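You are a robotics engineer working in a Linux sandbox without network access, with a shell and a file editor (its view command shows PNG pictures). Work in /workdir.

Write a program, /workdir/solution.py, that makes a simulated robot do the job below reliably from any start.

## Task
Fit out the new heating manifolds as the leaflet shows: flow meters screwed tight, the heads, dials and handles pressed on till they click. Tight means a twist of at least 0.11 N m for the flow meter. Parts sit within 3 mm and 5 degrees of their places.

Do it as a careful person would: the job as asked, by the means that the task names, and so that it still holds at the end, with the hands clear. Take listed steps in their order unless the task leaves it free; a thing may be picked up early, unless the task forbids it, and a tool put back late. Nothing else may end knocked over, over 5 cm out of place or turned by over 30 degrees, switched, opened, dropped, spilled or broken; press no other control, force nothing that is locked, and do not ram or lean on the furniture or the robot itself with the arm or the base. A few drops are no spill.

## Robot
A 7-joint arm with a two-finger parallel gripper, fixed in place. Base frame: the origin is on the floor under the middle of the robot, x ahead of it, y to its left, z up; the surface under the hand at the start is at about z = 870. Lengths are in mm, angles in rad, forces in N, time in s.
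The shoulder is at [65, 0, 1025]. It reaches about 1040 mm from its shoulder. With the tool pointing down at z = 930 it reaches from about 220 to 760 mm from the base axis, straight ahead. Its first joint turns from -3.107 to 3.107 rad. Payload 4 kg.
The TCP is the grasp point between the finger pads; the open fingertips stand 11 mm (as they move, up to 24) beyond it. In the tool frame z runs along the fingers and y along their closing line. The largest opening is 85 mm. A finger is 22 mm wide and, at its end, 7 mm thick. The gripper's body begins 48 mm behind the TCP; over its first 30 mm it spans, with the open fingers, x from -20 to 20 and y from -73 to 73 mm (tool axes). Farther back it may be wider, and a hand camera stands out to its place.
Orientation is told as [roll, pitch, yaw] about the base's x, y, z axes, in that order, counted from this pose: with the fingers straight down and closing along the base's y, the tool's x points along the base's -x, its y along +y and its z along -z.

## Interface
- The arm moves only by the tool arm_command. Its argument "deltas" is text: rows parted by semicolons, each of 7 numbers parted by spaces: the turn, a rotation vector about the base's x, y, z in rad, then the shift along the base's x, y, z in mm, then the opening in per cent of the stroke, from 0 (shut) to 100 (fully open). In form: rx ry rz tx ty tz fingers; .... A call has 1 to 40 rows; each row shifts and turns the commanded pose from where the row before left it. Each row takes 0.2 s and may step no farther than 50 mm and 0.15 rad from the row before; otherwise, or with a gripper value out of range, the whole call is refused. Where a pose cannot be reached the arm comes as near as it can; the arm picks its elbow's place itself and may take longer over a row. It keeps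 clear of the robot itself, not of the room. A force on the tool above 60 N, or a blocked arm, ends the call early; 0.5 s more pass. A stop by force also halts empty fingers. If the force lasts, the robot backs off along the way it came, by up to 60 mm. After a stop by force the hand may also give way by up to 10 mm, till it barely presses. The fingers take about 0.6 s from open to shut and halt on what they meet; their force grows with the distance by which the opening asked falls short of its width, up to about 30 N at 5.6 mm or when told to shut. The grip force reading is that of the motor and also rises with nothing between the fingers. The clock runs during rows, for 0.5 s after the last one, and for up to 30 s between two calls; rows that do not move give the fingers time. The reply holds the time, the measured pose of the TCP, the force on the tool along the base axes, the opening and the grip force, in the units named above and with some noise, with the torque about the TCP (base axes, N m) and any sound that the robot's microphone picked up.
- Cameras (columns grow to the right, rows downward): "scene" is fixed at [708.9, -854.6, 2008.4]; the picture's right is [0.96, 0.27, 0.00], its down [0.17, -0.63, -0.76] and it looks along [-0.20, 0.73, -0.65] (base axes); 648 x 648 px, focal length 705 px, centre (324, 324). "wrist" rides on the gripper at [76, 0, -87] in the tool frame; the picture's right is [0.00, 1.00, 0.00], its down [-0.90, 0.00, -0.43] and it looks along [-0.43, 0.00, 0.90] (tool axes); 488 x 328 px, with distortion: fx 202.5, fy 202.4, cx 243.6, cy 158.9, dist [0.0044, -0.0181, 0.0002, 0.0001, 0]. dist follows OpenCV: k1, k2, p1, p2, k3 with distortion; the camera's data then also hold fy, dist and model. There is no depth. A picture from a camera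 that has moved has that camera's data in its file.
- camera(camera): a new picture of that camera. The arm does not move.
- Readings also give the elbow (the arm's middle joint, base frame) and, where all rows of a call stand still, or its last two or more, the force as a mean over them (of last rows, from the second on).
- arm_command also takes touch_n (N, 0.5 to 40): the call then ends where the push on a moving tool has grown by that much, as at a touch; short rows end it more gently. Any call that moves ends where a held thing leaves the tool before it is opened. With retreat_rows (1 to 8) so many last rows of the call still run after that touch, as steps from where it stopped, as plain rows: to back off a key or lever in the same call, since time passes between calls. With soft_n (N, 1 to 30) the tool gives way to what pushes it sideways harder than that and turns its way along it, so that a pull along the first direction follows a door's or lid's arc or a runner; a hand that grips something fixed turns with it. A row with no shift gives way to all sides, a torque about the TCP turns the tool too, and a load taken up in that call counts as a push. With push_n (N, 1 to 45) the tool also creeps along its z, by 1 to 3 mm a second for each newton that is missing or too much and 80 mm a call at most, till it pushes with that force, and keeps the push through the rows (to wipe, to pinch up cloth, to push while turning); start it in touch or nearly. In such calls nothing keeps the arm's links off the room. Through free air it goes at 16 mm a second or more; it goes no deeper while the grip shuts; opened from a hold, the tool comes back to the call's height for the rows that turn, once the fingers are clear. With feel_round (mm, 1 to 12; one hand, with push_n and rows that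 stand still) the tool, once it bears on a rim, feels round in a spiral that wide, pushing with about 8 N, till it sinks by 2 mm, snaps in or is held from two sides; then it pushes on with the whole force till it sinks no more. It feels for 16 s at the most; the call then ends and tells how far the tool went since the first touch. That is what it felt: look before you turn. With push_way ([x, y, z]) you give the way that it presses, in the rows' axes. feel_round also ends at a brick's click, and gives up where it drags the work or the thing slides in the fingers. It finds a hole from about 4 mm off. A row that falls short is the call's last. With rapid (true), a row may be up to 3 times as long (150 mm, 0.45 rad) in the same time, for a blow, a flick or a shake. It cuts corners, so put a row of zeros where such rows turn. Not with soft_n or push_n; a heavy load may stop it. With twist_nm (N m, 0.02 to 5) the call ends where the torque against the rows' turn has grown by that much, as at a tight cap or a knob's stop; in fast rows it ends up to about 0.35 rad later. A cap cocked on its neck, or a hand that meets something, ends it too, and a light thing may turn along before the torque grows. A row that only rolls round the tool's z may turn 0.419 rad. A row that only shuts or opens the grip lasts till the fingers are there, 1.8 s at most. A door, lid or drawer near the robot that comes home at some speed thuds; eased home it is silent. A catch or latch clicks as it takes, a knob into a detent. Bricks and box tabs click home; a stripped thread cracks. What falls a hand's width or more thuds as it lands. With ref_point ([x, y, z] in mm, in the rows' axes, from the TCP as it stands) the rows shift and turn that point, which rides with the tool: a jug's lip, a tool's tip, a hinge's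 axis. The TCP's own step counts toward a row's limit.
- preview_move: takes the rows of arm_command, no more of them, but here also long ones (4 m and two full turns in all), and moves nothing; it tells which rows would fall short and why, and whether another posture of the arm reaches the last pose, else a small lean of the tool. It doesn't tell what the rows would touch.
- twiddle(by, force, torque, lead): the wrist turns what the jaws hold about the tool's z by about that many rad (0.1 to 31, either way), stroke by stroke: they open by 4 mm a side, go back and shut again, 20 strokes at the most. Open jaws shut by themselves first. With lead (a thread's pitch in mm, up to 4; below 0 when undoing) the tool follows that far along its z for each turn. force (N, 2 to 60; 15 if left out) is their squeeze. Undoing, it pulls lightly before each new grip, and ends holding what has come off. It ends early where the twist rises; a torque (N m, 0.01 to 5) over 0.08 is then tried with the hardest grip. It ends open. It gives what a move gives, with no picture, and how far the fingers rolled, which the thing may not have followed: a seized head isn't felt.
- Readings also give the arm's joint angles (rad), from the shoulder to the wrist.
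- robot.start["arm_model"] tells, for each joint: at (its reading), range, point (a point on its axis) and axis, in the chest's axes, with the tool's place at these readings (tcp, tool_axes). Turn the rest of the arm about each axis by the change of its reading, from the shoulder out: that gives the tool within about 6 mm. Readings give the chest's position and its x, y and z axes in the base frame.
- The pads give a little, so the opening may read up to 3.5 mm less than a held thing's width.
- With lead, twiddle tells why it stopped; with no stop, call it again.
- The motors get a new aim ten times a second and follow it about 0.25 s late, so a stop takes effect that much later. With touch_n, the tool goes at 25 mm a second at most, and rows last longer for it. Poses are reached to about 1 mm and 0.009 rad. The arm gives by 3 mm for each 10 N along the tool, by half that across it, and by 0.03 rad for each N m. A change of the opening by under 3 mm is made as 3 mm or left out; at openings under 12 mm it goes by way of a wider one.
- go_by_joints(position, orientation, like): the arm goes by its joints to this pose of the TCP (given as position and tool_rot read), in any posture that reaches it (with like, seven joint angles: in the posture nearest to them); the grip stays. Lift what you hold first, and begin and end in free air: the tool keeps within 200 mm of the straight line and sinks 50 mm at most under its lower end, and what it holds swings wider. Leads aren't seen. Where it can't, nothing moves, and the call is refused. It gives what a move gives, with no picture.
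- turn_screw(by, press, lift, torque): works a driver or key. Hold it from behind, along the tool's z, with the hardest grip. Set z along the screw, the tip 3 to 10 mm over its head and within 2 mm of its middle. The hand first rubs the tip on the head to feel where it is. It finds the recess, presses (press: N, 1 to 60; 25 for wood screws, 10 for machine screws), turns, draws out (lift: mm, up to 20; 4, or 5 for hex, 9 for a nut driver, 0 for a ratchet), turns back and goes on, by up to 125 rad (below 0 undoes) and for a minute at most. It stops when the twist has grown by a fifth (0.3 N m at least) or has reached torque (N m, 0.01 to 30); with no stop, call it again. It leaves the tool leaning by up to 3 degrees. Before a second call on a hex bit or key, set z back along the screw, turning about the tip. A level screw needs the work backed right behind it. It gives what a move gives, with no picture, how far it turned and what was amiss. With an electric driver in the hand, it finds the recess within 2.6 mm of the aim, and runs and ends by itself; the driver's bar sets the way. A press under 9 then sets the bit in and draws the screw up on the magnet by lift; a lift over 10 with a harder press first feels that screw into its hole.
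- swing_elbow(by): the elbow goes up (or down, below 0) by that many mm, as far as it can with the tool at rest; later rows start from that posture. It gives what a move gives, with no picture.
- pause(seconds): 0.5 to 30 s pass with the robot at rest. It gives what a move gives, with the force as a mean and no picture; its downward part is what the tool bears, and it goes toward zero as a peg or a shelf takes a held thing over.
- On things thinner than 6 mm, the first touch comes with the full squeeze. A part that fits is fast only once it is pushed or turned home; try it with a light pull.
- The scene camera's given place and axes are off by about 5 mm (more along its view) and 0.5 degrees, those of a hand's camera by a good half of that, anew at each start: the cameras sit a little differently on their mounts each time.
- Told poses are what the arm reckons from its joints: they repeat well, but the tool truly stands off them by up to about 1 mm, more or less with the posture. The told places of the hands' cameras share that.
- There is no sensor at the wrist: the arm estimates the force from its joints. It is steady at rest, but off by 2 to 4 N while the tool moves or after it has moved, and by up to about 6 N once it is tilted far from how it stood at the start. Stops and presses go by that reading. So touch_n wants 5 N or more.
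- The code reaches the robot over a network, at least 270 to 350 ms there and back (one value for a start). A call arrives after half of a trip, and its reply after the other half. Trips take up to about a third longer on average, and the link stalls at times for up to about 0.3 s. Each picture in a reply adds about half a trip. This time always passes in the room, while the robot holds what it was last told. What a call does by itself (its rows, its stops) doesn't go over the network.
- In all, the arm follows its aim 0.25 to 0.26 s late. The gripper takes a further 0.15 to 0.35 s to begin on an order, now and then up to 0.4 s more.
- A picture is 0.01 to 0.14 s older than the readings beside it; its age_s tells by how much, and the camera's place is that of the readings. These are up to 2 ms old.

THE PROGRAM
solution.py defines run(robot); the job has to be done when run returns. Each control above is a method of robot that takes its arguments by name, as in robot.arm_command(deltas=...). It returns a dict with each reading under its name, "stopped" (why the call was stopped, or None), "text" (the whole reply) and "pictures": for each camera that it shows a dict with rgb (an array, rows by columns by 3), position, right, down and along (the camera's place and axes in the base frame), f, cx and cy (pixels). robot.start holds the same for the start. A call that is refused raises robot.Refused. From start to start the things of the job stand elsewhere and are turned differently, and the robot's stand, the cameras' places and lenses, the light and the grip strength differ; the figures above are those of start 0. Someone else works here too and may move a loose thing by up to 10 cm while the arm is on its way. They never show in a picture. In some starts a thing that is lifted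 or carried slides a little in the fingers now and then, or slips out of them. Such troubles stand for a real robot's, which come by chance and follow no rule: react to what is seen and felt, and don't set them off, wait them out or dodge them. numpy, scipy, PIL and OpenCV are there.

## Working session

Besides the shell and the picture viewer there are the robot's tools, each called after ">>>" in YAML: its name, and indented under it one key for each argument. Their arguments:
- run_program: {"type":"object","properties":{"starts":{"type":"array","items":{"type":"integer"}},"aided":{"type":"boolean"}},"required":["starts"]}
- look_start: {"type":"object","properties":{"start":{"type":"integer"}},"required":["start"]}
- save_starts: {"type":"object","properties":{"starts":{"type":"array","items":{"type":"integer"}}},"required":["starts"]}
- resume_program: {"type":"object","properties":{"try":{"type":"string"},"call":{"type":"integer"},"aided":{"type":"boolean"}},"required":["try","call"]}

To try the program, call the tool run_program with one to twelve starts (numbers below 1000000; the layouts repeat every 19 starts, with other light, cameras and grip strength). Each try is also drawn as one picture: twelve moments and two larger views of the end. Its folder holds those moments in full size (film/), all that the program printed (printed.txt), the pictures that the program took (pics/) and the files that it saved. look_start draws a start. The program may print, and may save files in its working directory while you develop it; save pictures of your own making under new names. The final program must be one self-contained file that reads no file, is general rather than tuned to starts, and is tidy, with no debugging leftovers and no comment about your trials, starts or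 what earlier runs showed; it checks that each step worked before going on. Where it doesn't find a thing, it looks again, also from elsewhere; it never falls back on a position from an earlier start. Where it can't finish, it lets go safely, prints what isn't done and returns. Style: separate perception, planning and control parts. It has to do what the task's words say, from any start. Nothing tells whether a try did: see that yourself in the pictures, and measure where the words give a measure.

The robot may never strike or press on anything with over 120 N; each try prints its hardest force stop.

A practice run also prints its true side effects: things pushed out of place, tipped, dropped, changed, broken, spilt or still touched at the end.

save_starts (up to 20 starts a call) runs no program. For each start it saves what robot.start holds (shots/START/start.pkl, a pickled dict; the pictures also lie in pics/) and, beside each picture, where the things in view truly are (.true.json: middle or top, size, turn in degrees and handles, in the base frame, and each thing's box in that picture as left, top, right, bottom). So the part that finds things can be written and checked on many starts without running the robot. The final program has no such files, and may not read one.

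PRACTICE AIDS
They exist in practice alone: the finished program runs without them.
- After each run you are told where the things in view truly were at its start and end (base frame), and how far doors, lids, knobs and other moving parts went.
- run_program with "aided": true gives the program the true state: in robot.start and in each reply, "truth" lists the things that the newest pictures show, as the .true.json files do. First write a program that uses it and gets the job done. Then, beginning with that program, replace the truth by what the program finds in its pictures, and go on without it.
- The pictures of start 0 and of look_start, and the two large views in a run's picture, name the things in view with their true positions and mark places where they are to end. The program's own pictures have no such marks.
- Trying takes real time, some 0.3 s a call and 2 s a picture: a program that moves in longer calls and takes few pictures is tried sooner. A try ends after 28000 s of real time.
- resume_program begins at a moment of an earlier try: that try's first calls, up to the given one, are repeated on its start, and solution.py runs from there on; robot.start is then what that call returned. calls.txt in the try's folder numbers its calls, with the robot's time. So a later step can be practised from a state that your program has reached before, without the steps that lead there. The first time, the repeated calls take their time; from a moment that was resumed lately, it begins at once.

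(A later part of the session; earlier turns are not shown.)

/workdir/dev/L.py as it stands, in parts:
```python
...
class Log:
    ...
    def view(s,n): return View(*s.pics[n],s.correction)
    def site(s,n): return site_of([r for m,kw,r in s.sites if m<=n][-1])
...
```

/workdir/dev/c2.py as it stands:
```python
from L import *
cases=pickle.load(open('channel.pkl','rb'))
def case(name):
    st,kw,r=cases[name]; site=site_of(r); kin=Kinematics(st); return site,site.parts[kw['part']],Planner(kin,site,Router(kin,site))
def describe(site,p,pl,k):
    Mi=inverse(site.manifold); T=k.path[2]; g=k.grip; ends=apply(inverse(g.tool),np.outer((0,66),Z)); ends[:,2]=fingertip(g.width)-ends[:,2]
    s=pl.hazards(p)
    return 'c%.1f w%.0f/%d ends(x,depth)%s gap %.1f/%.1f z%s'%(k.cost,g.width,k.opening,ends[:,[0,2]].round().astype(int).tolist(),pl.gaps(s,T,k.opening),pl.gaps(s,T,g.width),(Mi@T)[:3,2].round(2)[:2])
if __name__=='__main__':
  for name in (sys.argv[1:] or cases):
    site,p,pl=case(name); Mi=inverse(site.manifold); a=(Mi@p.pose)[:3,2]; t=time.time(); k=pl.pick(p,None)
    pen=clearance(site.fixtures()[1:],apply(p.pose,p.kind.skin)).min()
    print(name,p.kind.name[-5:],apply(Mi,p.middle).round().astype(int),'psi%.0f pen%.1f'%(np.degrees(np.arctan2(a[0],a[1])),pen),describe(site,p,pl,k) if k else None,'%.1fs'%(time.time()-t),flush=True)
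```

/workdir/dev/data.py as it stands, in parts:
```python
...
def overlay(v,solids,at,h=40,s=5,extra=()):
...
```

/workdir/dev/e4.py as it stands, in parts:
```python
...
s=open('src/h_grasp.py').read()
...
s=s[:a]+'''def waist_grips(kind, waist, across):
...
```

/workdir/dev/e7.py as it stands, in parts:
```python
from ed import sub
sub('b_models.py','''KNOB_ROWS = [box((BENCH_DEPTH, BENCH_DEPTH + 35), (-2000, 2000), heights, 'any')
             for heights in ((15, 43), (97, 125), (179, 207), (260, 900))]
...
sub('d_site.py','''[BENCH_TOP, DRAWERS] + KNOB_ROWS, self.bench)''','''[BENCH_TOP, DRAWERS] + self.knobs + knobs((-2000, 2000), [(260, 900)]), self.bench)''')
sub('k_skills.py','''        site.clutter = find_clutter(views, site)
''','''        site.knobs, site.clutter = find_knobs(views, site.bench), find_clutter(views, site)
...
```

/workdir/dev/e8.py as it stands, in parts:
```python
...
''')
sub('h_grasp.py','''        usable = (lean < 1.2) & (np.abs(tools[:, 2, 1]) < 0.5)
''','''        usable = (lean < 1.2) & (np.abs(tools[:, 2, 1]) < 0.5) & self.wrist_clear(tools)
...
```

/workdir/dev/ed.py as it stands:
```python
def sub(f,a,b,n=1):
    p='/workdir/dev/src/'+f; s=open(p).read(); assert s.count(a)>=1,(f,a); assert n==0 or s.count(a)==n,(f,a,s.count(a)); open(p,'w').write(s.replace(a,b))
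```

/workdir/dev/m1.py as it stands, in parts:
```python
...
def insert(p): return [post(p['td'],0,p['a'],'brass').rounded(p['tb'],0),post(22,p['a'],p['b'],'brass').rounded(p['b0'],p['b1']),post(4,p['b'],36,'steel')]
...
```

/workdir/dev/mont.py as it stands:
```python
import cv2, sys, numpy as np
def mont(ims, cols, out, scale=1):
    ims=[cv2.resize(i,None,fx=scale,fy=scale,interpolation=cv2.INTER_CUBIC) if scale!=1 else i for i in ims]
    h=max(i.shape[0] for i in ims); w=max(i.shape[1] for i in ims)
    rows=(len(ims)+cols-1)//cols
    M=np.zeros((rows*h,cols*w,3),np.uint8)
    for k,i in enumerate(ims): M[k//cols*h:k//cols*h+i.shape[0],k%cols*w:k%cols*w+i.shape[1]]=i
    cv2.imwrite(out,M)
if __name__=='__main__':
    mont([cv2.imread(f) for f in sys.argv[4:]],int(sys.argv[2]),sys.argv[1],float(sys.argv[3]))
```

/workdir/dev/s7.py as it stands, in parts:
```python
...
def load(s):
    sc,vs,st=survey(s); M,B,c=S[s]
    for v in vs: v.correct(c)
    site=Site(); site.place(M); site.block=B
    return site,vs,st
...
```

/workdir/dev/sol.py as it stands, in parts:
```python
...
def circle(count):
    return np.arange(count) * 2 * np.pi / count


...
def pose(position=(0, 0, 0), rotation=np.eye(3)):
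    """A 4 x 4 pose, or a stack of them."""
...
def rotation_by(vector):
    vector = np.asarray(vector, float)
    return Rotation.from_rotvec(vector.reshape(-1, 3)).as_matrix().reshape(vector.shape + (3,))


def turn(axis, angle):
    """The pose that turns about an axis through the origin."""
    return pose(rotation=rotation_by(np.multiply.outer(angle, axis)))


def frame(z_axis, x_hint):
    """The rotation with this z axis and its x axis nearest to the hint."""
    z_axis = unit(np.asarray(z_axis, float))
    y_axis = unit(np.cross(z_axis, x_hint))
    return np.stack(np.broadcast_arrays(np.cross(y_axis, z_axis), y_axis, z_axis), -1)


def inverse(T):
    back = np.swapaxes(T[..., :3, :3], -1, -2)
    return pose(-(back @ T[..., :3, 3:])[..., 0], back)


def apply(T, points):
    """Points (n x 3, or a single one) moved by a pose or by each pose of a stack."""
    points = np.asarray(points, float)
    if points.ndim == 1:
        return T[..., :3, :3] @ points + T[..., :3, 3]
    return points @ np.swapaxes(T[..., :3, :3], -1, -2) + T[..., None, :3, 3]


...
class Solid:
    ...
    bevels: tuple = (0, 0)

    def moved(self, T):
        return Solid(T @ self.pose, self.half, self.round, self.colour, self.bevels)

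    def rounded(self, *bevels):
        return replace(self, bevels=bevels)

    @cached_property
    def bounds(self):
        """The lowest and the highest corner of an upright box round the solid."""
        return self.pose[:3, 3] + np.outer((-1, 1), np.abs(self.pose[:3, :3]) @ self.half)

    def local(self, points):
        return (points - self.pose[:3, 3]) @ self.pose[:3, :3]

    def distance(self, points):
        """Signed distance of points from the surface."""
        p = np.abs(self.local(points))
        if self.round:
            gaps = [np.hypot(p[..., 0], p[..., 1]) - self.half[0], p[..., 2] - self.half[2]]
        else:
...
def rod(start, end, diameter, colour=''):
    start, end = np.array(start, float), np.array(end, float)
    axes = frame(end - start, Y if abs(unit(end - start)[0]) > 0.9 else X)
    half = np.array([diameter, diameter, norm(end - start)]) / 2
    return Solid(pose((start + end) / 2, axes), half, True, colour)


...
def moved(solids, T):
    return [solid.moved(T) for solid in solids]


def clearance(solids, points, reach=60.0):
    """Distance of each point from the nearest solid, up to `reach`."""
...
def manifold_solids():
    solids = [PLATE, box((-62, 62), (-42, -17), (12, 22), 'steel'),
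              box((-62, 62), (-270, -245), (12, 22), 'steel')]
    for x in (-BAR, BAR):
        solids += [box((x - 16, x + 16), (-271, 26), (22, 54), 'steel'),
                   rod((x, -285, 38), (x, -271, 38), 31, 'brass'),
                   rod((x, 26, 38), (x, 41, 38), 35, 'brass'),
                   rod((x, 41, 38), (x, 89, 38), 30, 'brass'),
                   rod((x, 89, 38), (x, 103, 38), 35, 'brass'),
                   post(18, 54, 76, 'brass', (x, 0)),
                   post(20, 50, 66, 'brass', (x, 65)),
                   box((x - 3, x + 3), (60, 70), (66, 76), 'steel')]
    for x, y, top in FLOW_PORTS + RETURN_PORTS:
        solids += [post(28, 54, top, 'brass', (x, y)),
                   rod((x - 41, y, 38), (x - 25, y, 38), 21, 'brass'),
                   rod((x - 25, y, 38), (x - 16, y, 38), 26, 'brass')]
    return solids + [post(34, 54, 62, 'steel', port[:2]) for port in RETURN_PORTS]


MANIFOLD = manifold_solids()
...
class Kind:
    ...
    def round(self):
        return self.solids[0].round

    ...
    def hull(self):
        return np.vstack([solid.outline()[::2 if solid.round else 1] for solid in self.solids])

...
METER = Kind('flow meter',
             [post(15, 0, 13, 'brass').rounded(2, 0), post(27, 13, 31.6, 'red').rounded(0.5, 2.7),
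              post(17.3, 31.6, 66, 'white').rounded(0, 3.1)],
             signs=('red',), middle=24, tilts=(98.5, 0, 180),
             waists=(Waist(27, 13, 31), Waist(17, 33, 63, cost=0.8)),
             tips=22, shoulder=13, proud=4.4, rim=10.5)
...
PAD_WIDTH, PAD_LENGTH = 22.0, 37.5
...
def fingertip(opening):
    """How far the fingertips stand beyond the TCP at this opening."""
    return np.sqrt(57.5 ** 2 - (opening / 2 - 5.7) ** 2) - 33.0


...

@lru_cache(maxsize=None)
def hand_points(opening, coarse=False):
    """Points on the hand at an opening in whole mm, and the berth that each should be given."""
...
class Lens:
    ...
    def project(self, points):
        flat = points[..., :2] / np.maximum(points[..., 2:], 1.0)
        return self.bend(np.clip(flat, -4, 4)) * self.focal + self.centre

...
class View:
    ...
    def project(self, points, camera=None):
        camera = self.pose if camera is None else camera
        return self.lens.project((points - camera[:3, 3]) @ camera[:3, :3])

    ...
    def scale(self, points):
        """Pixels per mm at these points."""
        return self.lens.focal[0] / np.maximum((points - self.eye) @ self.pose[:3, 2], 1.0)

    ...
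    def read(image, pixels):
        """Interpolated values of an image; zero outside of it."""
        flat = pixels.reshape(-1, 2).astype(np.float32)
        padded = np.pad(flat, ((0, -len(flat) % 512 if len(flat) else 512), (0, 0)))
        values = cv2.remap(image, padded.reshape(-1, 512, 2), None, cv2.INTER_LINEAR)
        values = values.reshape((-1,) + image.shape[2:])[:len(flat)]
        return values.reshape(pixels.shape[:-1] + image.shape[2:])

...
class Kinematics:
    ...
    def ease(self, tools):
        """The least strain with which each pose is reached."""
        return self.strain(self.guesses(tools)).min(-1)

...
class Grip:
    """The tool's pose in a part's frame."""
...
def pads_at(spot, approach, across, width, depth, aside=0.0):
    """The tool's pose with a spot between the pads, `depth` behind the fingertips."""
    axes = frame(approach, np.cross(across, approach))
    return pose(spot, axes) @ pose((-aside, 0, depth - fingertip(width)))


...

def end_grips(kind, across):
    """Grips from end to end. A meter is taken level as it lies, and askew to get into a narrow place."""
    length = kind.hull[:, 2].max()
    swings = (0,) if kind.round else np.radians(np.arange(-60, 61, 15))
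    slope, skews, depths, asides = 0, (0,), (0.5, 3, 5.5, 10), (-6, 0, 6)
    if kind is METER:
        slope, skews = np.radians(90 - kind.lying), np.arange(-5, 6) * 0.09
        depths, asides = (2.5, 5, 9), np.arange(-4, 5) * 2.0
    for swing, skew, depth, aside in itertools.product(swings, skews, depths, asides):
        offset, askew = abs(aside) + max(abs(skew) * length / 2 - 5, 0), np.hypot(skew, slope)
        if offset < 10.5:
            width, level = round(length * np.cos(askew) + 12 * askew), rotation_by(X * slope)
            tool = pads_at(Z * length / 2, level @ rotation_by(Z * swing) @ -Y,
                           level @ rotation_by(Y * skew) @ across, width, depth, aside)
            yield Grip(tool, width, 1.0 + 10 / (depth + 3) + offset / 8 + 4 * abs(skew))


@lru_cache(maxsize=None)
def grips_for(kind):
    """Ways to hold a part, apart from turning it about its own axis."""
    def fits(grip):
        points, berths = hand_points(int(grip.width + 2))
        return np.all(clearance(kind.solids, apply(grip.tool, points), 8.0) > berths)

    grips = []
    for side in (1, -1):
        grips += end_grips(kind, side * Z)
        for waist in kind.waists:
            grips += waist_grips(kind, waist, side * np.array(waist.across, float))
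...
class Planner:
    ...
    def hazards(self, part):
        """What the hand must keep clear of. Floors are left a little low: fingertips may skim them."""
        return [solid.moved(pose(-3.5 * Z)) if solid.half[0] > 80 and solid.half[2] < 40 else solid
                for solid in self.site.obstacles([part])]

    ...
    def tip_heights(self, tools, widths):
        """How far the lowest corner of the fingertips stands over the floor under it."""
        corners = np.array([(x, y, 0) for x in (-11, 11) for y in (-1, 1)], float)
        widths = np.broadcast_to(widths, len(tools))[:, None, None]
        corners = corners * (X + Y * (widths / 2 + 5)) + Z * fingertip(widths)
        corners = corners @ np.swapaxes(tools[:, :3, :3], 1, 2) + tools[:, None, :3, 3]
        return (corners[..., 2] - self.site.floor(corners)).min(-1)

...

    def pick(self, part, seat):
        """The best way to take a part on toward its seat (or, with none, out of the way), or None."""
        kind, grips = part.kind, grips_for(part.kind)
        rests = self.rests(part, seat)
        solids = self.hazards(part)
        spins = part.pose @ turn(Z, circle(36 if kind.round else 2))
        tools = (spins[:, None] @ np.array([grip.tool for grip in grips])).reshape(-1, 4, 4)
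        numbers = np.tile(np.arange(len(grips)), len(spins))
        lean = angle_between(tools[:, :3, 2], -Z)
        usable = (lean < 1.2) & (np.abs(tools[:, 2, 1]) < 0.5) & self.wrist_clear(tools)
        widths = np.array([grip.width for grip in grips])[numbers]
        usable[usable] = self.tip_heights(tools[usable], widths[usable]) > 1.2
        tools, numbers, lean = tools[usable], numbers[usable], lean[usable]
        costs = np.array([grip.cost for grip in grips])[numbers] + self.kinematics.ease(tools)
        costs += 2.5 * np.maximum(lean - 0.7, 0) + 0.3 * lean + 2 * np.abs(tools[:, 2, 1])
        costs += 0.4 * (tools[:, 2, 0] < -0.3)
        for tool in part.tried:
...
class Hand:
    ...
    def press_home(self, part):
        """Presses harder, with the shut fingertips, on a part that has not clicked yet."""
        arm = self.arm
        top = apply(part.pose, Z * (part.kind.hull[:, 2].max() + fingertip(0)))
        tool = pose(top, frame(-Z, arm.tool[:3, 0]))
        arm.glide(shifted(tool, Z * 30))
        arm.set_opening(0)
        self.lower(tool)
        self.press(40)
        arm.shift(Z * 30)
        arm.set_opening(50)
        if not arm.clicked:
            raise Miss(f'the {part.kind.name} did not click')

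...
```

```bash
cd /workdir/dev && export OMP_NUM_THREADS=1 && timeout 550 python c2.py
```

```text
017_0:48 meter [ 0 13 27] psi-14 pen5.4 c17.3 w67/83 ends(x,depth)[[-14, 7], [-2, -2]] gap 5.5/2.9 z[-0.33 -0.07] 2.1s
017_1:70  dial [ 0 87 36] psi-148 pen4.6 c3.3 w40/56 ends(x,depth)[[0, -19], [0, 47]] gap 10.0/10.0 z[0. 0.] 0.7s
017_11:53  dial [ 0 -6 36] psi-144 pen5.6 c3.4 w40/56 ends(x,depth)[[0, -19], [0, 47]] gap 10.0/9.0 z[0. 0.] 0.4s
017_12:52 meter [ 4 13 27] psi-32 pen3.5 None 0.4s
017_12:54 meter [ -5 103  27] psi-166 pen6.2 c15.1 w27/36 ends(x,depth)[[14, 9], [-50, -8]] gap 4.2/3.3 z[ 0.44 -0.25] 1.0s
017_12:150 meter [-10  28  27] psi-27 pen-1.1 c18.3 w66/82 ends(x,depth)[[-9, 7], [13, -2]] gap 4.6/5.1 z[-0.31 -0.15] 0.8s
017_12:174 meter [-9 54 27] psi-31 pen-1.4 c28.2 w66/82 ends(x,depth)[[-9, 7], [13, -2]] gap 0.6/0.7 z[-0.29 -0.17] 0.5s
017_12:716 meter [ 3 69 27] psi-38 pen0.9 c16.7 w64/80 ends(x,depth)[[14, 14], [-14, 4]] gap 4.9/4.7 z[-0.  0.] 0.8s
017_12:736 meter [ 0 76 25] psi-37 pen-1.0 c17.3 w67/83 ends(x,depth)[[15, 7], [-3, -2]] gap 4.4/4.3 z[-0.21  0.  ] 1.1s
017_14:120 meter [  -8 -154   27] psi2 pen1.2 None 0.4s
017_17:100 meter [-4 24 27] psi-169 pen-1.0 c18.1 w67/83 ends(x,depth)[[1, 7], [-5, -2]] gap 2.6/0.9 z[-0. -0.] 0.7s
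017_5:51 meter [ 1 24 27] psi26 pen5.1 c15.8 w66/82 ends(x,depth)[[11, 10], [-11, 0]] gap 5.1/4.5 z[ 0.16 -0.07] 1.0s
019_0:48 meter [ 1 13 27] psi-14 pen5.6 c17.3 w67/83 ends(x,depth)[[-14, 7], [-2, -2]] gap 5.3/2.9 z[-0.33 -0.07] 1.1s
019_12:52 meter [ 3 13 27] psi-32 pen3.8 None 0.4s
019_12:54 meter [ -5 103  27] psi-166 pen6.2 c15.0 w27/36 ends(x,depth)[[14, 9], [-50, -8]] gap 4.2/3.4 z[ 0.44 -0.25] 1.0s
019_12:168 meter [ 5 76 27] psi-80 pen-4.7 c24.3 w27/43 ends(x,depth)[[26, 6], [-40, 7]] gap 6.2/5.9 z[ 0.15 -0.03] 2.5s
019_12:769 meter [ 3 77 31] psi-83 pen-3.8 c19.2 w27/43 ends(x,depth)[[-25, 12], [39, -5]] gap 9.6/9.5 z[ 0.03 -0.  ] 4.9s
019_12:790 meter [ 3 76 35] psi-83 pen-3.5 c17.1 w27/43 ends(x,depth)[[-25, 12], [39, -5]] gap 8.5/7.2 z[ 0.12 -0.02] 5.1s
019_17:100 meter [-4 24 27] psi-170 pen-1.5 c18.0 w67/83 ends(x,depth)[[3, 7], [-3, -2]] gap 0.9/0.9 z[-0. -0.] 0.7s
019_17:165 meter [-7 37 27] psi-170 pen3.6 c14.9 w67/83 ends(x,depth)[[-1, 10], [-7, 0]] gap 3.8/3.6 z[0. 0.] 0.9s
019_17:177 meter [-8 26 27] psi-169 pen1.1 c18.6 w67/83 ends(x,depth)[[6, 7], [-6, -2]] gap 2.2/0.9 z[0. 0.] 0.7s
019_17:622 meter [-11  83  27] psi-180 pen2.5 c13.6 w67/83 ends(x,depth)[[-2, 10], [-2, 0]] gap 6.2/6.2 z[-0.17 -0.13] 1.0s
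019_7:48  dial [ 2 59 36] psi99 pen5.0 c3.4 w40/56 ends(x,depth)[[0, -19], [0, 47]] gap 8.7/10.0 z[-0.  0.] 1.1s
019_8:51  dial [ 0 50 36] psi117 pen6.2 c3.3 w40/56 ends(x,depth)[[0, -19], [0, 47]] gap 10.0/10.0 z[-0.  0.] 0.5s
020_19:72 meter [ 1 14 27] psi-14 pen6.2 c17.4 w67/83 ends(x,depth)[[-14, 7], [-2, -2]] gap 4.9/2.9 z[-0.33 -0.07] 1.3s
020_27:70  dial [ 1 50 36] psi136 pen5.8 c3.3 w40/56 ends(x,depth)[[0, -19], [0, 47]] gap 10.0/10.0 z[-0.  0.] 0.4s
020_35:130 meter [-3 10 27] psi-8 pen2.5 c17.3 w67/83 ends(x,depth)[[0, 7], [0, -2]] gap 1.6/0.9 z[-0.  0.] 0.6s
020_36:141 meter [-3 24 27] psi-169 pen-1.4 c18.1 w67/83 ends(x,depth)[[1, 7], [-5, -2]] gap 2.3/0.9 z[-0. -0.] 0.7s
021_38:73 meter [ 0 13 27] psi-14 pen5.8 c17.4 w67/83 ends(x,depth)[[-14, 7], [-2, -2]] gap 5.5/2.9 z[-0.33 -0.07] 1.1s
021_38:94 meter [ 2 25 27] psi-54 pen-3.0 c30.1 w27/32 ends(x,depth)[[-26, 17], [31, -15]] gap 0.5/1.0 z[-0.21  0.34] 0.6s
021_38:107 meter [ 5 71 27] psi-81 pen-4.7 c25.7 w27/43 ends(x,depth)[[-26, 6], [40, 7]] gap 7.3/7.3 z[ 0.15 -0.02] 4.6s
021_38:119 meter [ 5 82 27] psi-95 pen-4.8 c24.2 w27/43 ends(x,depth)[[-22, 6], [44, 7]] gap 7.9/8.4 z[0.15 0.01] 6.2s
021_38:1485 meter [ 5 80 31] psi-94 pen-4.6 c18.3 w27/43 ends(x,depth)[[25, 12], [-39, -5]] gap 8.5/7.4 z[-0.01 -0.  ] 10.2s
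021_38:1593 meter [ 3 79 36] psi-95 pen-2.6 c16.6 w27/43 ends(x,depth)[[21, 12], [-43, -5]] gap 8.5/9.1 z[0.15 0.02] 9.5s
021_40:75 meter [ 8  0 36] psi-12 pen4.8 c4.3 w27/43 ends(x,depth)[[0, -22], [0, 44]] gap 5.4/7.0 z[ 0. -0.] 0.6s
021_42:73 meter [ 8 11 27] psi-3 pen3.4 c17.6 w67/83 ends(x,depth)[[2, 7], [2, -2]] gap 6.3/0.9 z[ 0. -0.] 0.7s
021_43:51 meter [ 1 24 27] psi26 pen5.4 c15.9 w66/82 ends(x,depth)[[13, 10], [-9, 0]] gap 5.4/5.9 z[ 0.16 -0.07] 1.3s
021_50:53 meter [ -5 103  27] psi-166 pen6.6 c15.0 w27/36 ends(x,depth)[[14, 9], [-50, -8]] gap 3.9/3.4 z[ 0.44 -0.25] 1.0s
021_50:75 meter [ 4 13 27] psi-32 pen3.0 c18.5 w66/82 ends(x,depth)[[13, 7], [-9, -2]] gap 3.9/2.1 z[-0.15 -0.09] 0.6s
021_50:127 meter [-3 26 27] psi-49 pen-4.3 None 0.4s
021_50:171 meter [ 6 73 27] psi-73 pen-4.0 c27.2 w27/36 ends(x,depth)[[-26, 6], [40, 7]] gap 4.3/4.7 z[ 0.14 -0.04] 2.2s
021_50:713 meter [ 4 77 27] psi-83 pen-5.3 c25.9 w27/36 ends(x,depth)[[22, 3], [-44, 3]] gap 5.1/6.3 z[ 0.1  -0.36] 2.7s
021_50:736 meter [ 4 77 31] psi-81 pen-7.6 c21.6 w27/43 ends(x,depth)[[-28, 12], [36, -5]] gap 9.4/10.0 z[-0.08  0.01] 4.8s
021_50:841 meter [ 4 77 36] psi-81 pen-3.6 c17.1 w27/43 ends(x,depth)[[25, 12], [-39, -5]] gap 7.6/7.0 z[ 0.13 -0.02] 5.2s
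021_52:128 meter [  -8 -154   27] psi2 pen1.4 None 0.4s
021_54:162 meter [-2 10 27] psi-8 pen2.1 c17.2 w67/83 ends(x,depth)[[0, 7], [0, -2]] gap 2.2/0.9 z[ 0. -0.] 0.6s
```

```bash
cd /workdir && cat dev/data.py | head -80; ls shots | head -30; python - <<'E'
import json,glob
f=sorted(glob.glob('/workdir/shots/14/**/*.true.json',recursive=True))
print(f)
d=json.load(open(f[0]))
print(type(d), (d if isinstance(d,list) else list(d.items()))[:3])
E
```

```text
import pickle,glob,json,sys,numpy as np
sys.path.insert(0,'/workdir/dev')
from sol import *
from mont import mont
def log(s):
    d={0:'009'}.get(s,'010' if s<10 else '011')
    return pickle.load(open(f'/workdir/runs/{d}_start{s}/log.pkl','rb'))
def tool_of(r): return pose(r['position'],Rotation.from_euler('xyz',r['tool_rot']).as_matrix()@FINGERS_DOWN)
def views_of(L):
    out=[];op=85
    for name,kw,r in L:
        if isinstance(r,str): continue
        if 'grip_width' in r: op=min(85,max(0,r['grip_width'])); tool=tool_of(r)
        if name=='camera' and kw['camera']=='wrist': out.append(View(r['pictures']['wrist'],tool,op))
    return out
def survey(s):
    L=log(s); return View(L[0][2]['pictures']['scene']),views_of(L),L[0][2]
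def truth(s):
    out={}
    for f in glob.glob(f'/workdir/shots/{s}/pics/*.true.json'):
        j=json.load(open(f))
        for t in (j if isinstance(j,list) else j['things']): out[str(t.get('name'))+str(t.get('centre'))]=t
    return list(out.values())
def overlay(v,solids,at,h=40,s=5,extra=()):
    c=v.project(at); A=np.array([[s,0,s*(h-c[0])],[0,s,s*(h-c[1])]])
    im=cv2.warpAffine(np.ascontiguousarray(v.rgb[...,::-1]),A,(2*h*s,2*h*s),flags=cv2.INTER_CUBIC)
    im=np.uint8(np.clip(im*(150/max(np.percentile(im,90),60))*1.2,0,255))
    for ss,col in ((solids,(0,255,0)),(extra,(255,0,255))):
        if not ss: continue
        P,_,I=map(np.vstack,zip(*[x.edges(v.eye,1.5) for x in ss])); P=(P+I)[cast(ss,v.eye,unit(P-v.eye))[0]>norm(P-v.eye)-.3]
        for u in (v.project(P)-c+h)*s: cv2.circle(im,(int(round(u[0])),int(round(u[1]))),0,col,2)
    return im
0
1
10
11
12
13
14
15
16
17
18
2
3
4
5
6
7
8
9
['/workdir/shots/14/pics/000_scene.true.json', '/workdir/shots/14/pics/000_wrist.true.json']
<class 'dict'> [('time_s', 0.0), ('things', [{'name': 'valve insert', 'centre': [445.0, 561.0, 888.0], 'size': [22.0, 22.0, 36.0], 'yaw': -31.0, 'tilt': 0, 'foot_top_z': [870.0, 906.0], 'box': [273, 226, 282, 239]}, {'name': 'valve insert', 'centre': [328.0, 171.0, 888.0], 'size': [22.0, 22.0, 36.0], 'yaw': -149.0, 'tilt': 0, 'foot_top_z': [870.0, 906.0], 'box': [278, 348, 288, 362]}, {'name': 'valve insert', 'centre': [667.0, 201.0, 888.0], 'size': [22.0, 22.0, 36.0], 'yaw': -17.0, 'tilt': 0, 'foot_top_z': [870.0, 906.0], 'box': [404, 299, 413, 312]}, {'name': 'valve insert', 'centre': [591.0, 142.0, 888.0], 'size': [22.0, 22.0, 36.0], 'yaw': 174.0, 'tilt': 0, 'foot_top_z': [870.0, 906.0], 'box': [386, 326, 396, 339]}, {'name': 'flow meter', 'centre': [508.0, 297.0, 883.0], 'size':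 [27.0, 27.0, 66.0], 'yaw': 165.0, 'tilt': 99, 'foot_top_z': [865.0, 901.0], 'box': [321, 290, 348, 302]}, {'name': 'valve head', 'centre': [343.0, -180.0, 890.0], 'size': [40.0, 40.0, 53.0], 'yaw': 149.0, 'tilt': 90, 'foot_top_z': [870.0, 910.0], 'box': [330, 470, 358, 493]}, {'name': 'flow meter', 'centre': [538.0, 108.0, 883.0], 'size': [27.0, 27.0, 66.0], 'yaw': 10.0, 'tilt': 98, 'foot_top_z': [859.0, 906.0], 'box': [367, 340, 385, 362]}, {'name': 'valve head', 'centre': [364.0, -342.0, 890.0], 'size': [40.0, 40.0, 53.0], 'yaw': 75.0, 'tilt': 90, 'foot_top_z': [870.0, 910.0], 'box': [374, 534, 398, 566]}, {'name': 'flow meter', 'centre': [426.0, 28.0, 895.0], 'size': [27.0, 27.0, 66.0], 'yaw': 87.0, 'tilt': 99, 'foot_top_z': [877.0, 913.0], 'box': [337, 377, 353, 401]}, {'name': 'valve head', 'centre': [440.0, -173.0, 890.0], 'size': [40.0, 40.0, 53.0], 'yaw': -30.0, 'tilt': 90, 'foot_top_z': [862.0, 917.0], 'box': [375, 450, 397, 479]}, {'name': 'flow meter', 'centre': [539.0, 409.0, 883.0], 'size': [27.0, 27.0, 66.0], 'yaw': 63.0, 'tilt': 99, 'foot_top_z': [865.0, 901.0], 'box': [324, 254, 335, 273]}, {'name': 'valve head', 'centre': [444.0, -272.0, 890.0], 'size': [40.0, 40.0, 53.0], 'yaw': -89.0, 'tilt': 90, 'foot_top_z': [870.0, 910.0], 'box': [395, 490, 423, 521]}, {'name': 'dial thermometer', 'centre': [336.0, 277.0, 886.0], 'size': [40.0, 40.0, 32.0], 'yaw': -112.0, 'tilt': 0, 'foot_top_z': [870.0, 903.0], 'box': [264, 311, 280, 327]}, {'name': 'wing handle', 'centre': [525.0, -253.0, 878.0], 'size': [54.0, 16.0, 28.0], 'yaw': -10.0, 'tilt': 90, 'foot_top_z': [870.0, 886.0], 'box': [427, 478, 453, 494]}, {'name': 'dial thermometer', 'centre': [367.0, 590.0, 886.0], 'size': [40.0, 40.0, 32.0], 'yaw': 109.0, 'tilt': 0, 'foot_top_z': [870.0, 903.0], 'box': [239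, 224, 254, 238]}, {'name': 'wing handle', 'centre': [459.0, -414.0, 878.0], 'size': [54.0, 16.0, 28.0], 'yaw': -97.0, 'tilt': 90, 'foot_top_z': [870.0, 886.0], 'box': [435, 556, 455, 585]}])]
```

```bash
cd /workdir/dev && export OMP_NUM_THREADS=1 && cat x11.py; cat > c3.py <<'E'
from L import *
import gc
ims=[]
for t,n,p in (('21_52',128,(-8,-154,27)),('21_38',73,(0,13,27)),('21_38',94,(2,25,27)),('21_38',107,(5,71,27)),('21_50',75,(4,13,27)),('20_36',141,(-3,24,27))):
    L=Log(t); m=max(k for k in L.pics if k<=n); s=L.site(n); v=L.view(m)
    ims.append(overlay(v,[],apply(s.manifold,p),h=80,s=3)); del L; gc.collect()
cv2.imwrite('a.png',np.vstack([np.hstack(ims[:3]),np.hstack(ims[3:])]))
E
python c3.py
```

```text
from L import *
# crops round a point (M frame) in the pictures between two calls
L=Log(sys.argv[1]); a,b=eval(sys.argv[2]); h=int(sys.argv[4]) if len(sys.argv)>4 else 50; ims=[]
M=L.sites[0][2]['M']; at=apply(M,eval(sys.argv[3])); s=max(1,180//h)
for n in [k for k in L.pics if a<=k<=b]:
    v=L.view(n); px=v.project(at)
    if not(10<px[0]<478 and 10<px[1]<318) or v.scale(at)<float(os.environ.get('MINS',0.6)) or v.read(v.open_sight,px[None])[0]<1: continue
    later=[r for m,kw,r in L.sites if m>=n]; site=site_of(later[0] if later else L.sites[-1][2])
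    im=overlay(v,[x for p in site.loose if norm(p.middle-at)<70 for x in p.solids] if os.environ.get('OV','1')=='1' else [],at,h,s); cv2.putText(im,str(n),(5,22),0,0.7,(0,255,255),2); ims.append(im)
print(len(ims)); ims=[ims[int(i)] for i in np.linspace(0,len(ims)-1,min(len(ims),int(os.environ.get('N',12))))]
while len(ims)%4: ims.append(ims[0]*0)
cv2.imwrite('/workdir/dev/a.png',np.vstack([np.hstack(ims[i:i+4]) for i in range(0,len(ims),4)]))
```

View /workdir/dev/a.png

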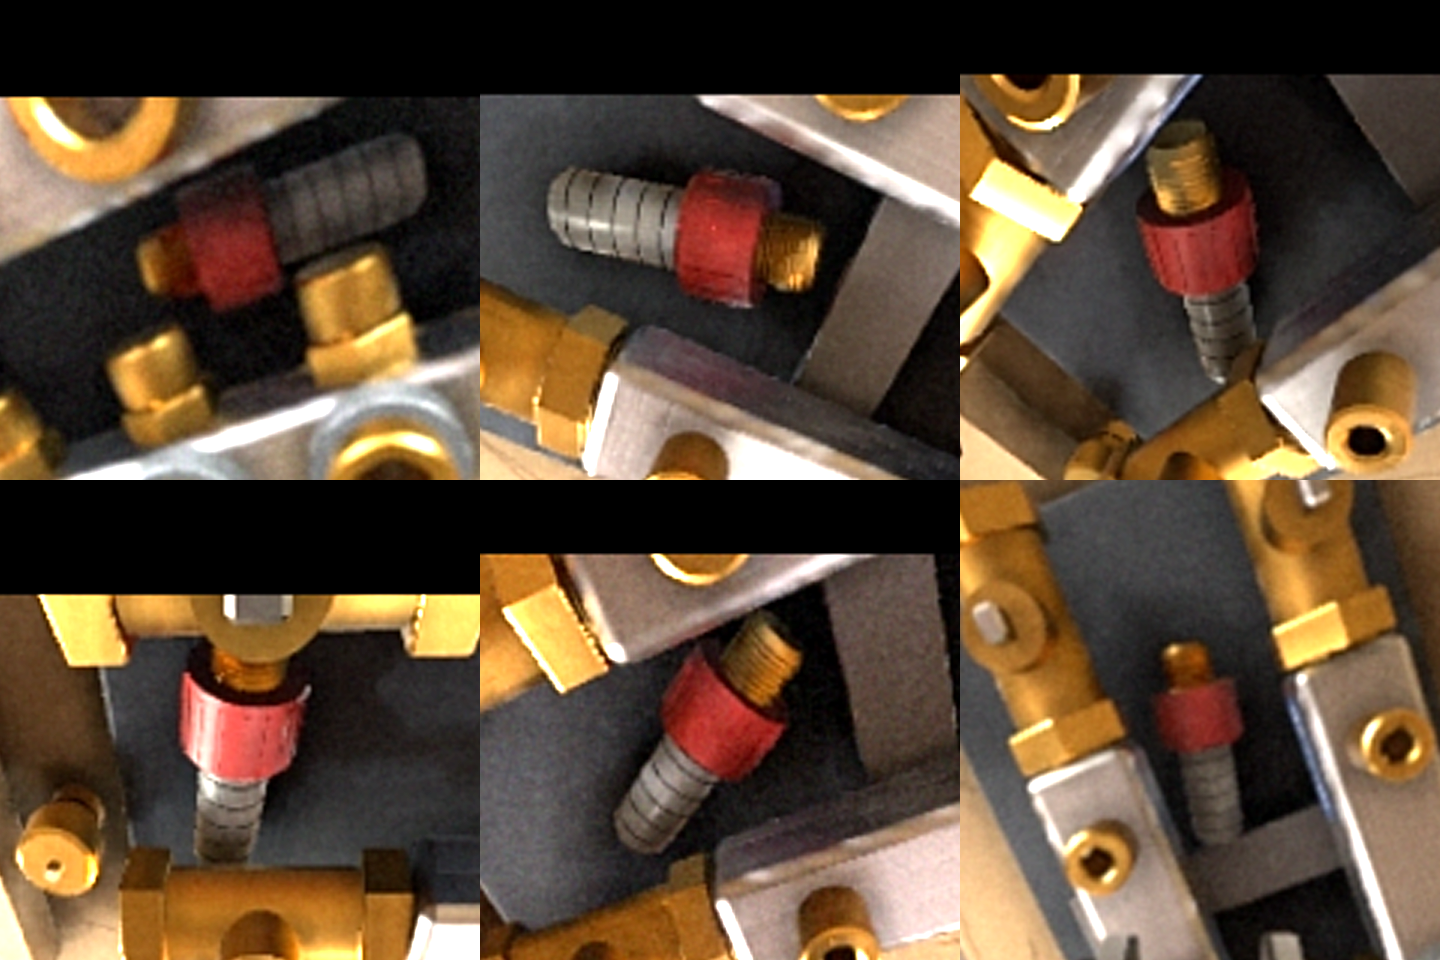

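```bash
cd /workdir/dev && export OMP_NUM_THREADS=1 && cat > c4.py <<'E'
from L import *
import gc
L=Log('21_38'); s=L.site(107); at=apply(s.manifold,(0,60,38)); Mi=inverse(s.manifold)
c=[]
for n in L.pics:
    if n>1400: break
    v=L.view(n); px=v.project(at)
    if 70<px[0]<418 and 60<px[1]<230 and v.scale(at)>1.0: c.append((n,apply(Mi,v.eye).round().tolist(),round(float(v.scale(at)),2)))
print(c)
ims=[overlay(L.view(n),moved(MANIFOLD,s.manifold),at,h=90,s=4) for n in eval(sys.argv[1])]
cv2.imwrite('a.png',np.vstack([np.hstack(ims[:2]),np.hstack(ims[2:])]))
E
python c4.py "[107,119,94,73]"
```

```text
[(16, [1.0, 21.0, 240.0], 1.04), (50, [40.0, 123.0, 219.0], 1.05), (56, [51.0, 60.0, 173.0], 1.5), (79, [-34.0, 34.0, 191.0], 1.32), (94, [17.0, -57.0, 175.0], 1.21), (105, [1.0, 79.0, 233.0], 1.07), (117, [5.0, 83.0, 234.0], 1.05), (119, [75.0, 102.0, 176.0], 1.33), (125, [-90.0, 76.0, 164.0], 1.32), (147, [56.0, 84.0, 185.0], 1.29), (160, [25.0, 149.0, 176.0], 1.31), (167, [-61.0, 107.0, 182.0], 1.25), (197, [130.0, 50.0, 240.0], 1.02), (204, [-51.0, 52.0, 174.0], 1.54), (214, [-33.0, 122.0, 240.0], 1.08), (379, [-102.0, 163.0, 240.0], 1.03), (389, [124.0, 51.0, 213.0], 1.11), (456, [76.0, 157.0, 202.0], 1.35), (474, [109.0, 64.0, 212.0], 1.17), (489, [170.0, 136.0, 197.0], 1.02), (493, [165.0, 144.0, 129.0], 1.23), (519, [138.0, 226.0, 183.0], 1.06), (578, [11.0, 24.0, 235.0], 1.05), (619, [-103.0, 166.0, 240.0], 1.03), (636, [11.0, 25.0, 235.0], 1.04), (1236, [33.0, -60.0, 242.0], 1.02), (1375, [89.0, 109.0, 166.0], 1.25), (1394, [-89.0, 21.0, 158.0], 1.32)]
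```

View /workdir/dev/a.png

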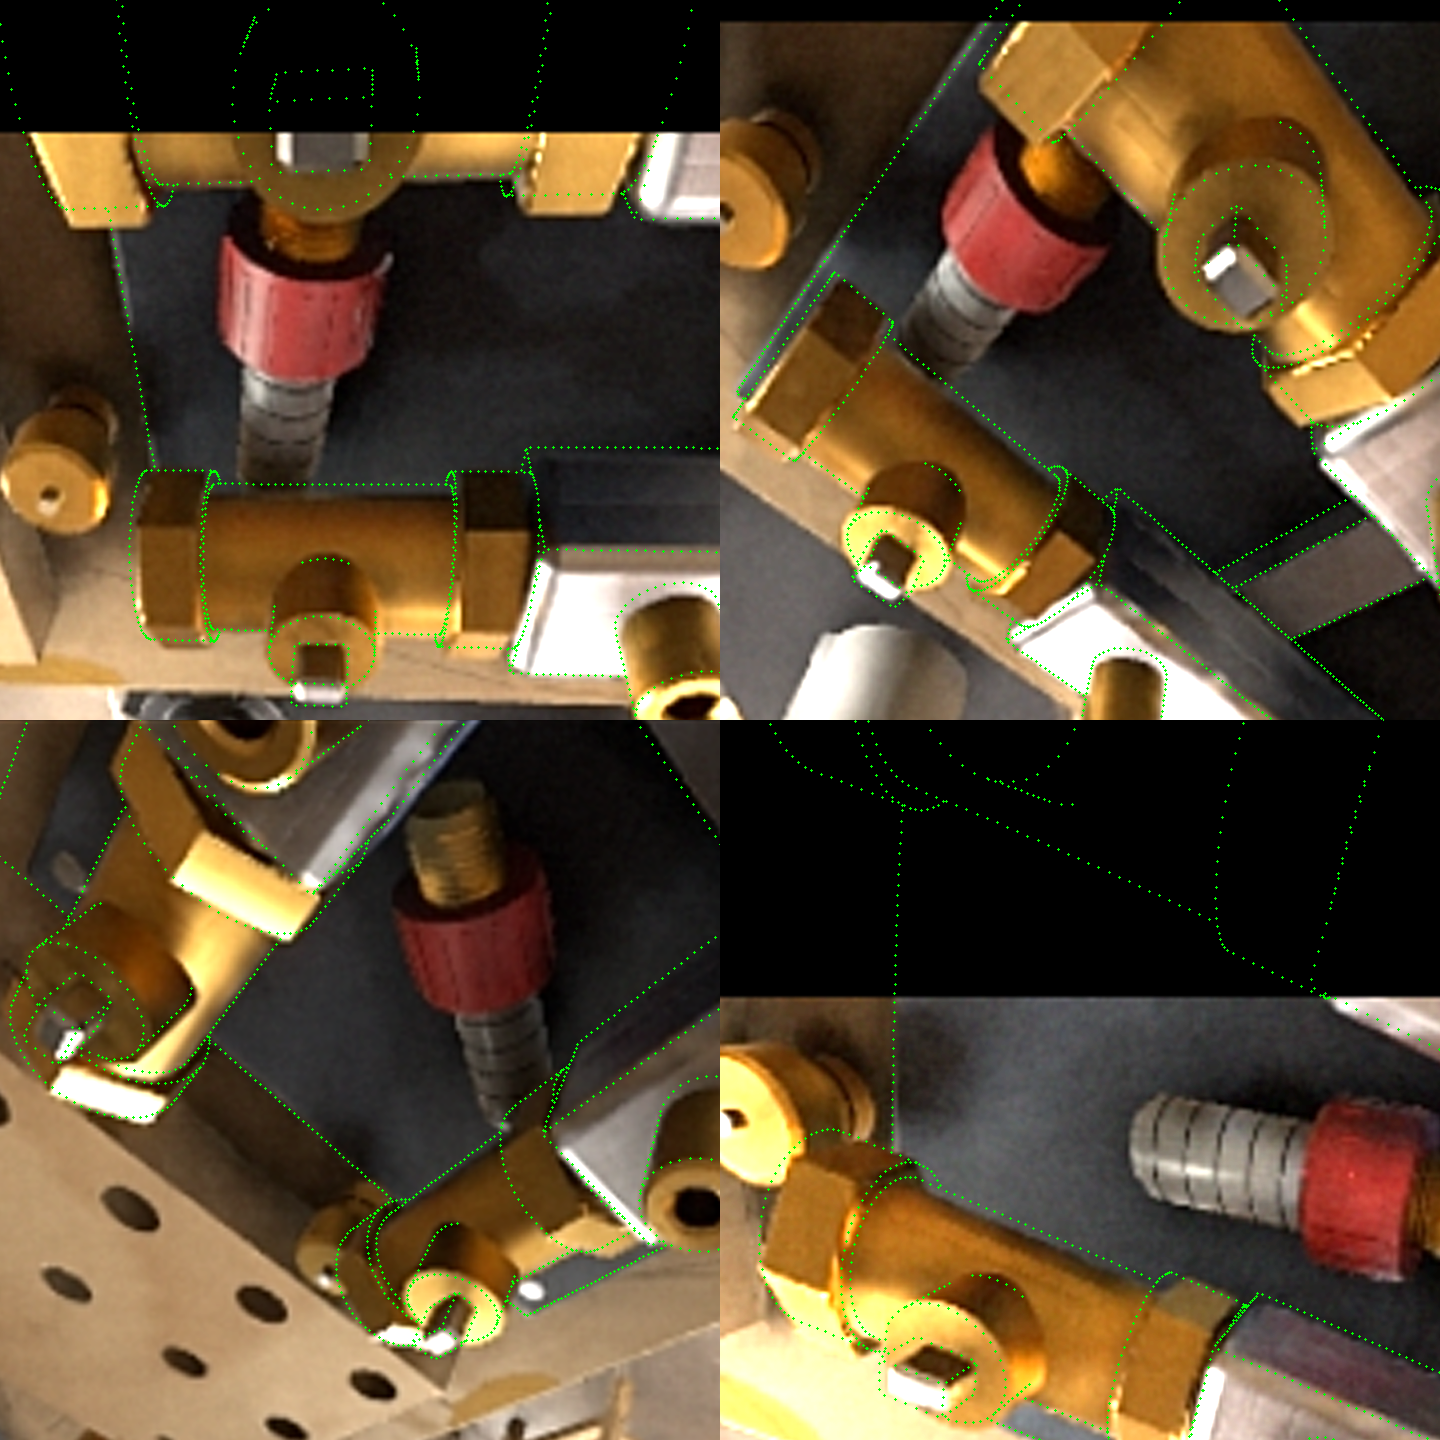

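```bash
cd /workdir/dev && export OMP_NUM_THREADS=1 && cp -r src src_w8 && cat > /tmp/e.py <<'E'
import sys; sys.path.insert(0,'/workdir/dev')
from ed import sub
sub('b_models.py',"rod((x, 41, 38), (x, 89, 38), 30, 'brass')","rod((x, 41, 38), (x, 89, 38), 28, 'brass')")
s=open('/workdir/dev/src/h_grasp.py').read()
a=s.index('def end_grips'); b=s.index('@lru_cache(maxsize=None)\ndef grips_for')
s=s[:a]+'''def end_grips(kind, across):
    swings = (0,) if kind.round else np.radians(np.arange(-60, 61, 15))
    for swing, depth, aside in itertools.product(swings, (0.5, 3, 5.5, 10), (-6, 0, 6)):
        tool = pads_at(Z * kind.length / 2, rotation_by(Z * swing) @ -Y, across, kind.length, depth, aside)
        yield Grip(tool, round(kind.length), 1.0 + 10 / (depth + 3) + abs(aside) / 8)


def askew_on_ends(side, slope, skew, depth, aside):
    """Poses of the tool on the ends of a meter, each with the risk that the meter squirts out."""
    ends = np.outer((0, METER.length), Z)
    tools = (pose(ends.mean(0)) @ turn(X, slope) @ turn(Y, skew) @ pads_at(0 * Z, -Y, side * Z, METER.length, 0)
             @ pose(np.outer(aside, X) + np.outer(depth, Z)))
    x, _, z = np.moveaxis(apply(inverse(tools), ends), -1, 0)
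    insets = np.stack([PAD_WIDTH / 2 - np.abs(x), fingertip(METER.length) - z + 2])
    return tools, 1.0 + 3 * np.exp(-insets / 3).sum((0, 2)) + 10 * (skew ** 2 + slope ** 2 / 2)


def least(cost, spread, rounds=12, count=120):
    """The state near zero that costs least, found by drawing ever closer round the best so far."""
    random, states = np.random.default_rng(0), np.zeros((1, len(spread)))
    for step in range(rounds):
        noise = random.normal(size=(count, len(spread))) * spread * 0.75 ** step
        states = np.vstack([states, states[np.arange(count) % len(states)] + noise])
        states = states[np.argsort(cost(states))[:10]]
    return states[0]


'''+s[b:]
open('/workdir/dev/src/h_grasp.py','w').write(s)
sub('b_models.py','''    @cached_property
    def lying(self):''','''    @cached_property
    def length(self):
        return self.hull[:, 2].max()

    @cached_property
    def lying(self):''')
sub('k_skills.py',"part.kind.hull[:, 2].max()","part.kind.length")
sub('h_grasp.py','''    def pick(self, part, seat):
        """The best way to take a part on toward its seat (or, with none, out of the way), or None."""
        kind, grips = part.kind, grips_for(part.kind)
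        rests = self.rests(part, seat)
        solids = self.hazards(part)
        spins = part.pose @ turn(Z, circle(36 if kind.round else 2))
        tools = (spins[:, None] @ np.array([grip.tool for grip in grips])).reshape(-1, 4, 4)
        numbers = np.tile(np.arange(len(grips)), len(spins))
''','''    def snug_grip(self, part, solids, side):
        """A grip on the ends of a lying meter, fitted to the room round it: (tool, grip)."""
        level = pose(part.pose[:3, 3], frame(part.pose[:3, 2], np.cross(Z, part.pose[:3, 2])))

        def grips_at(states):
            tools, risks = askew_on_ends(side, *(states[:, 1:] + (-0.07, 0, 6, 0)).T)
            return level @ turn(Z, states[:, 0]) @ tools, tools, risks

        def cost(states):
            tools, _, risks = grips_at(states)
            gaps = np.minimum(self.gaps(solids, tools, METER.length + 9),
                              self.gaps(solids, tools @ pose(-15 * Z), METER.length + 9, True))
            faults = np.maximum(1.5 - self.tip_heights(tools, METER.length), 0)
            faults += 20 * np.maximum(np.abs(tools[:, 2, 1]) - 0.18, 0)
            return risks + 9 * np.exp(-gaps / 2.2) + 5 * faults + np.minimum(self.kinematics.ease(tools), 20)

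        (tool,), (held,), (risk,) = grips_at(least(cost, (0.2, 0.08, 0.15, 4, 4))[None])
        return tool, Grip(held, METER.length, risk)

    def candidates(self, part, solids):
        """Grips, poses of the tool, and for each pose the number of its grip."""
        grips = grips_for(part.kind)
        spins = part.pose @ turn(Z, circle(36 if part.kind.round else 2))
        tools = (spins[:, None] @ np.array([grip.tool for grip in grips])).reshape(-1, 4, 4)
        numbers = np.tile(np.arange(len(grips)), len(spins))
        if part.kind is METER and 1 < part.tilt < 2 and clearance(solids, part.middle + 25 * Z) < 30:
            for side in (1, -1):
                tool, grip = self.snug_grip(part, solids, side)
                grips, tools, numbers = grips + [grip], np.vstack([tools, [tool]]), np.r_[numbers, len(grips)]
        return grips, tools, numbers

    def pick(self, part, seat):
        """The best way to take a part on toward its seat (or, with none, out of the way), or None."""
        rests, solids = self.rests(part, seat), self.hazards(part)
        grips, tools, numbers = self.candidates(part, solids)
''')
E
python /tmp/e.py && python build.py rec.py && python - <<'E'
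import sys; sys.path.insert(0,'/workdir/dev')
from sol import *
T=turn(X,np.radians(98.5)); print(T[:3,:3].round(2)); print(frame(T[:3,2],np.cross(Z,T[:3,2])).round(2))
E
timeout 500 python c2.py 017_0:48 017_12:52 017_12:54 017_14:120 017_17:100 017_5:51 019_17:100 019_17:622 020_35:130 021_38:73 021_42:73 021_43:51 021_50:75 021_52:128 021_54:162
```

```text
[[ 1.    0.    0.  ]
 [ 0.   -0.15 -0.99]
 [ 0.    0.99 -0.15]]
[[ 1.    0.    0.  ]
 [ 0.   -0.15 -0.99]
 [ 0.    0.99 -0.15]]
017_0:48 meter [ 0 13 27] psi-14 pen5.4 c14.5 w66/82 ends(x,depth)[[2, 5], [-4, 5]] gap 6.4/3.5 z[-0.04 -0.16] 2.9s
017_12:52 meter [ 4 13 27] psi-32 pen3.5 None 0.8s
017_12:54 meter [ -5 103  27] psi-166 pen6.2 c15.1 w27/36 ends(x,depth)[[14, 9], [-50, -8]] gap 4.2/3.3 z[ 0.44 -0.25] 1.1s
017_14:120 meter [  -8 -154   27] psi2 pen1.2 c20.6 w66/75 ends(x,depth)[[-4, 13], [-1, 4]] gap 1.3/0.8 z[-0.07 -0.01] 1.0s
017_17:100 meter [-4 24 27] psi-169 pen-1.0 None 0.7s
017_5:51 meter [ 1 24 27] psi26 pen6.1 c16.6 w66/82 ends(x,depth)[[-7, 10], [8, 4]] gap 4.2/2.9 z[ 0.1  -0.11] 0.8s
019_17:100 meter [-4 24 27] psi-170 pen-1.5 None 0.7s
019_17:622 meter [-11  83  27] psi-180 pen2.5 c13.9 w66/82 ends(x,depth)[[-6, 6], [-6, 6]] gap 8.5/6.8 z[0.   0.02] 0.9s
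020_35:130 meter [-3 10 27] psi-8 pen2.5 c13.9 w66/82 ends(x,depth)[[0, 4], [-2, 5]] gap 7.0/3.9 z[-0.07 -0.17] 0.8s
021_38:73 meter [ 0 13 27] psi-14 pen5.8 c14.6 w66/82 ends(x,depth)[[1, 5], [-4, 5]] gap 6.4/3.5 z[-0.03 -0.16] 1.9s
021_42:73 meter [ 8 11 27] psi-3 pen3.4 c14.0 w66/82 ends(x,depth)[[-2, 4], [0, 5]] gap 7.1/4.1 z[ 0.04 -0.16] 0.8s
021_43:51 meter [ 1 24 27] psi26 pen6.4 c16.6 w66/82 ends(x,depth)[[-7, 9], [8, 4]] gap 4.1/3.0 z[ 0.09 -0.12] 0.9s
021_50:75 meter [ 4 13 27] psi-32 pen3.0 c21.9 w66/82 ends(x,depth)[[10, 8], [-10, 4]] gap 2.1/1.1 z[-0.06 -0.14] 0.9s
021_52:128 meter [  -8 -154   27] psi2 pen1.4 c19.7 w66/75 ends(x,depth)[[4, 12], [3, 4]] gap 1.3/1.0 z[-0.07 -0.02] 1.0s
021_54:162 meter [-2 10 27] psi-8 pen2.1 c13.9 w66/82 ends(x,depth)[[0, 4], [-2, 5]] gap 6.6/3.8 z[-0.05 -0.17] 0.8s
```

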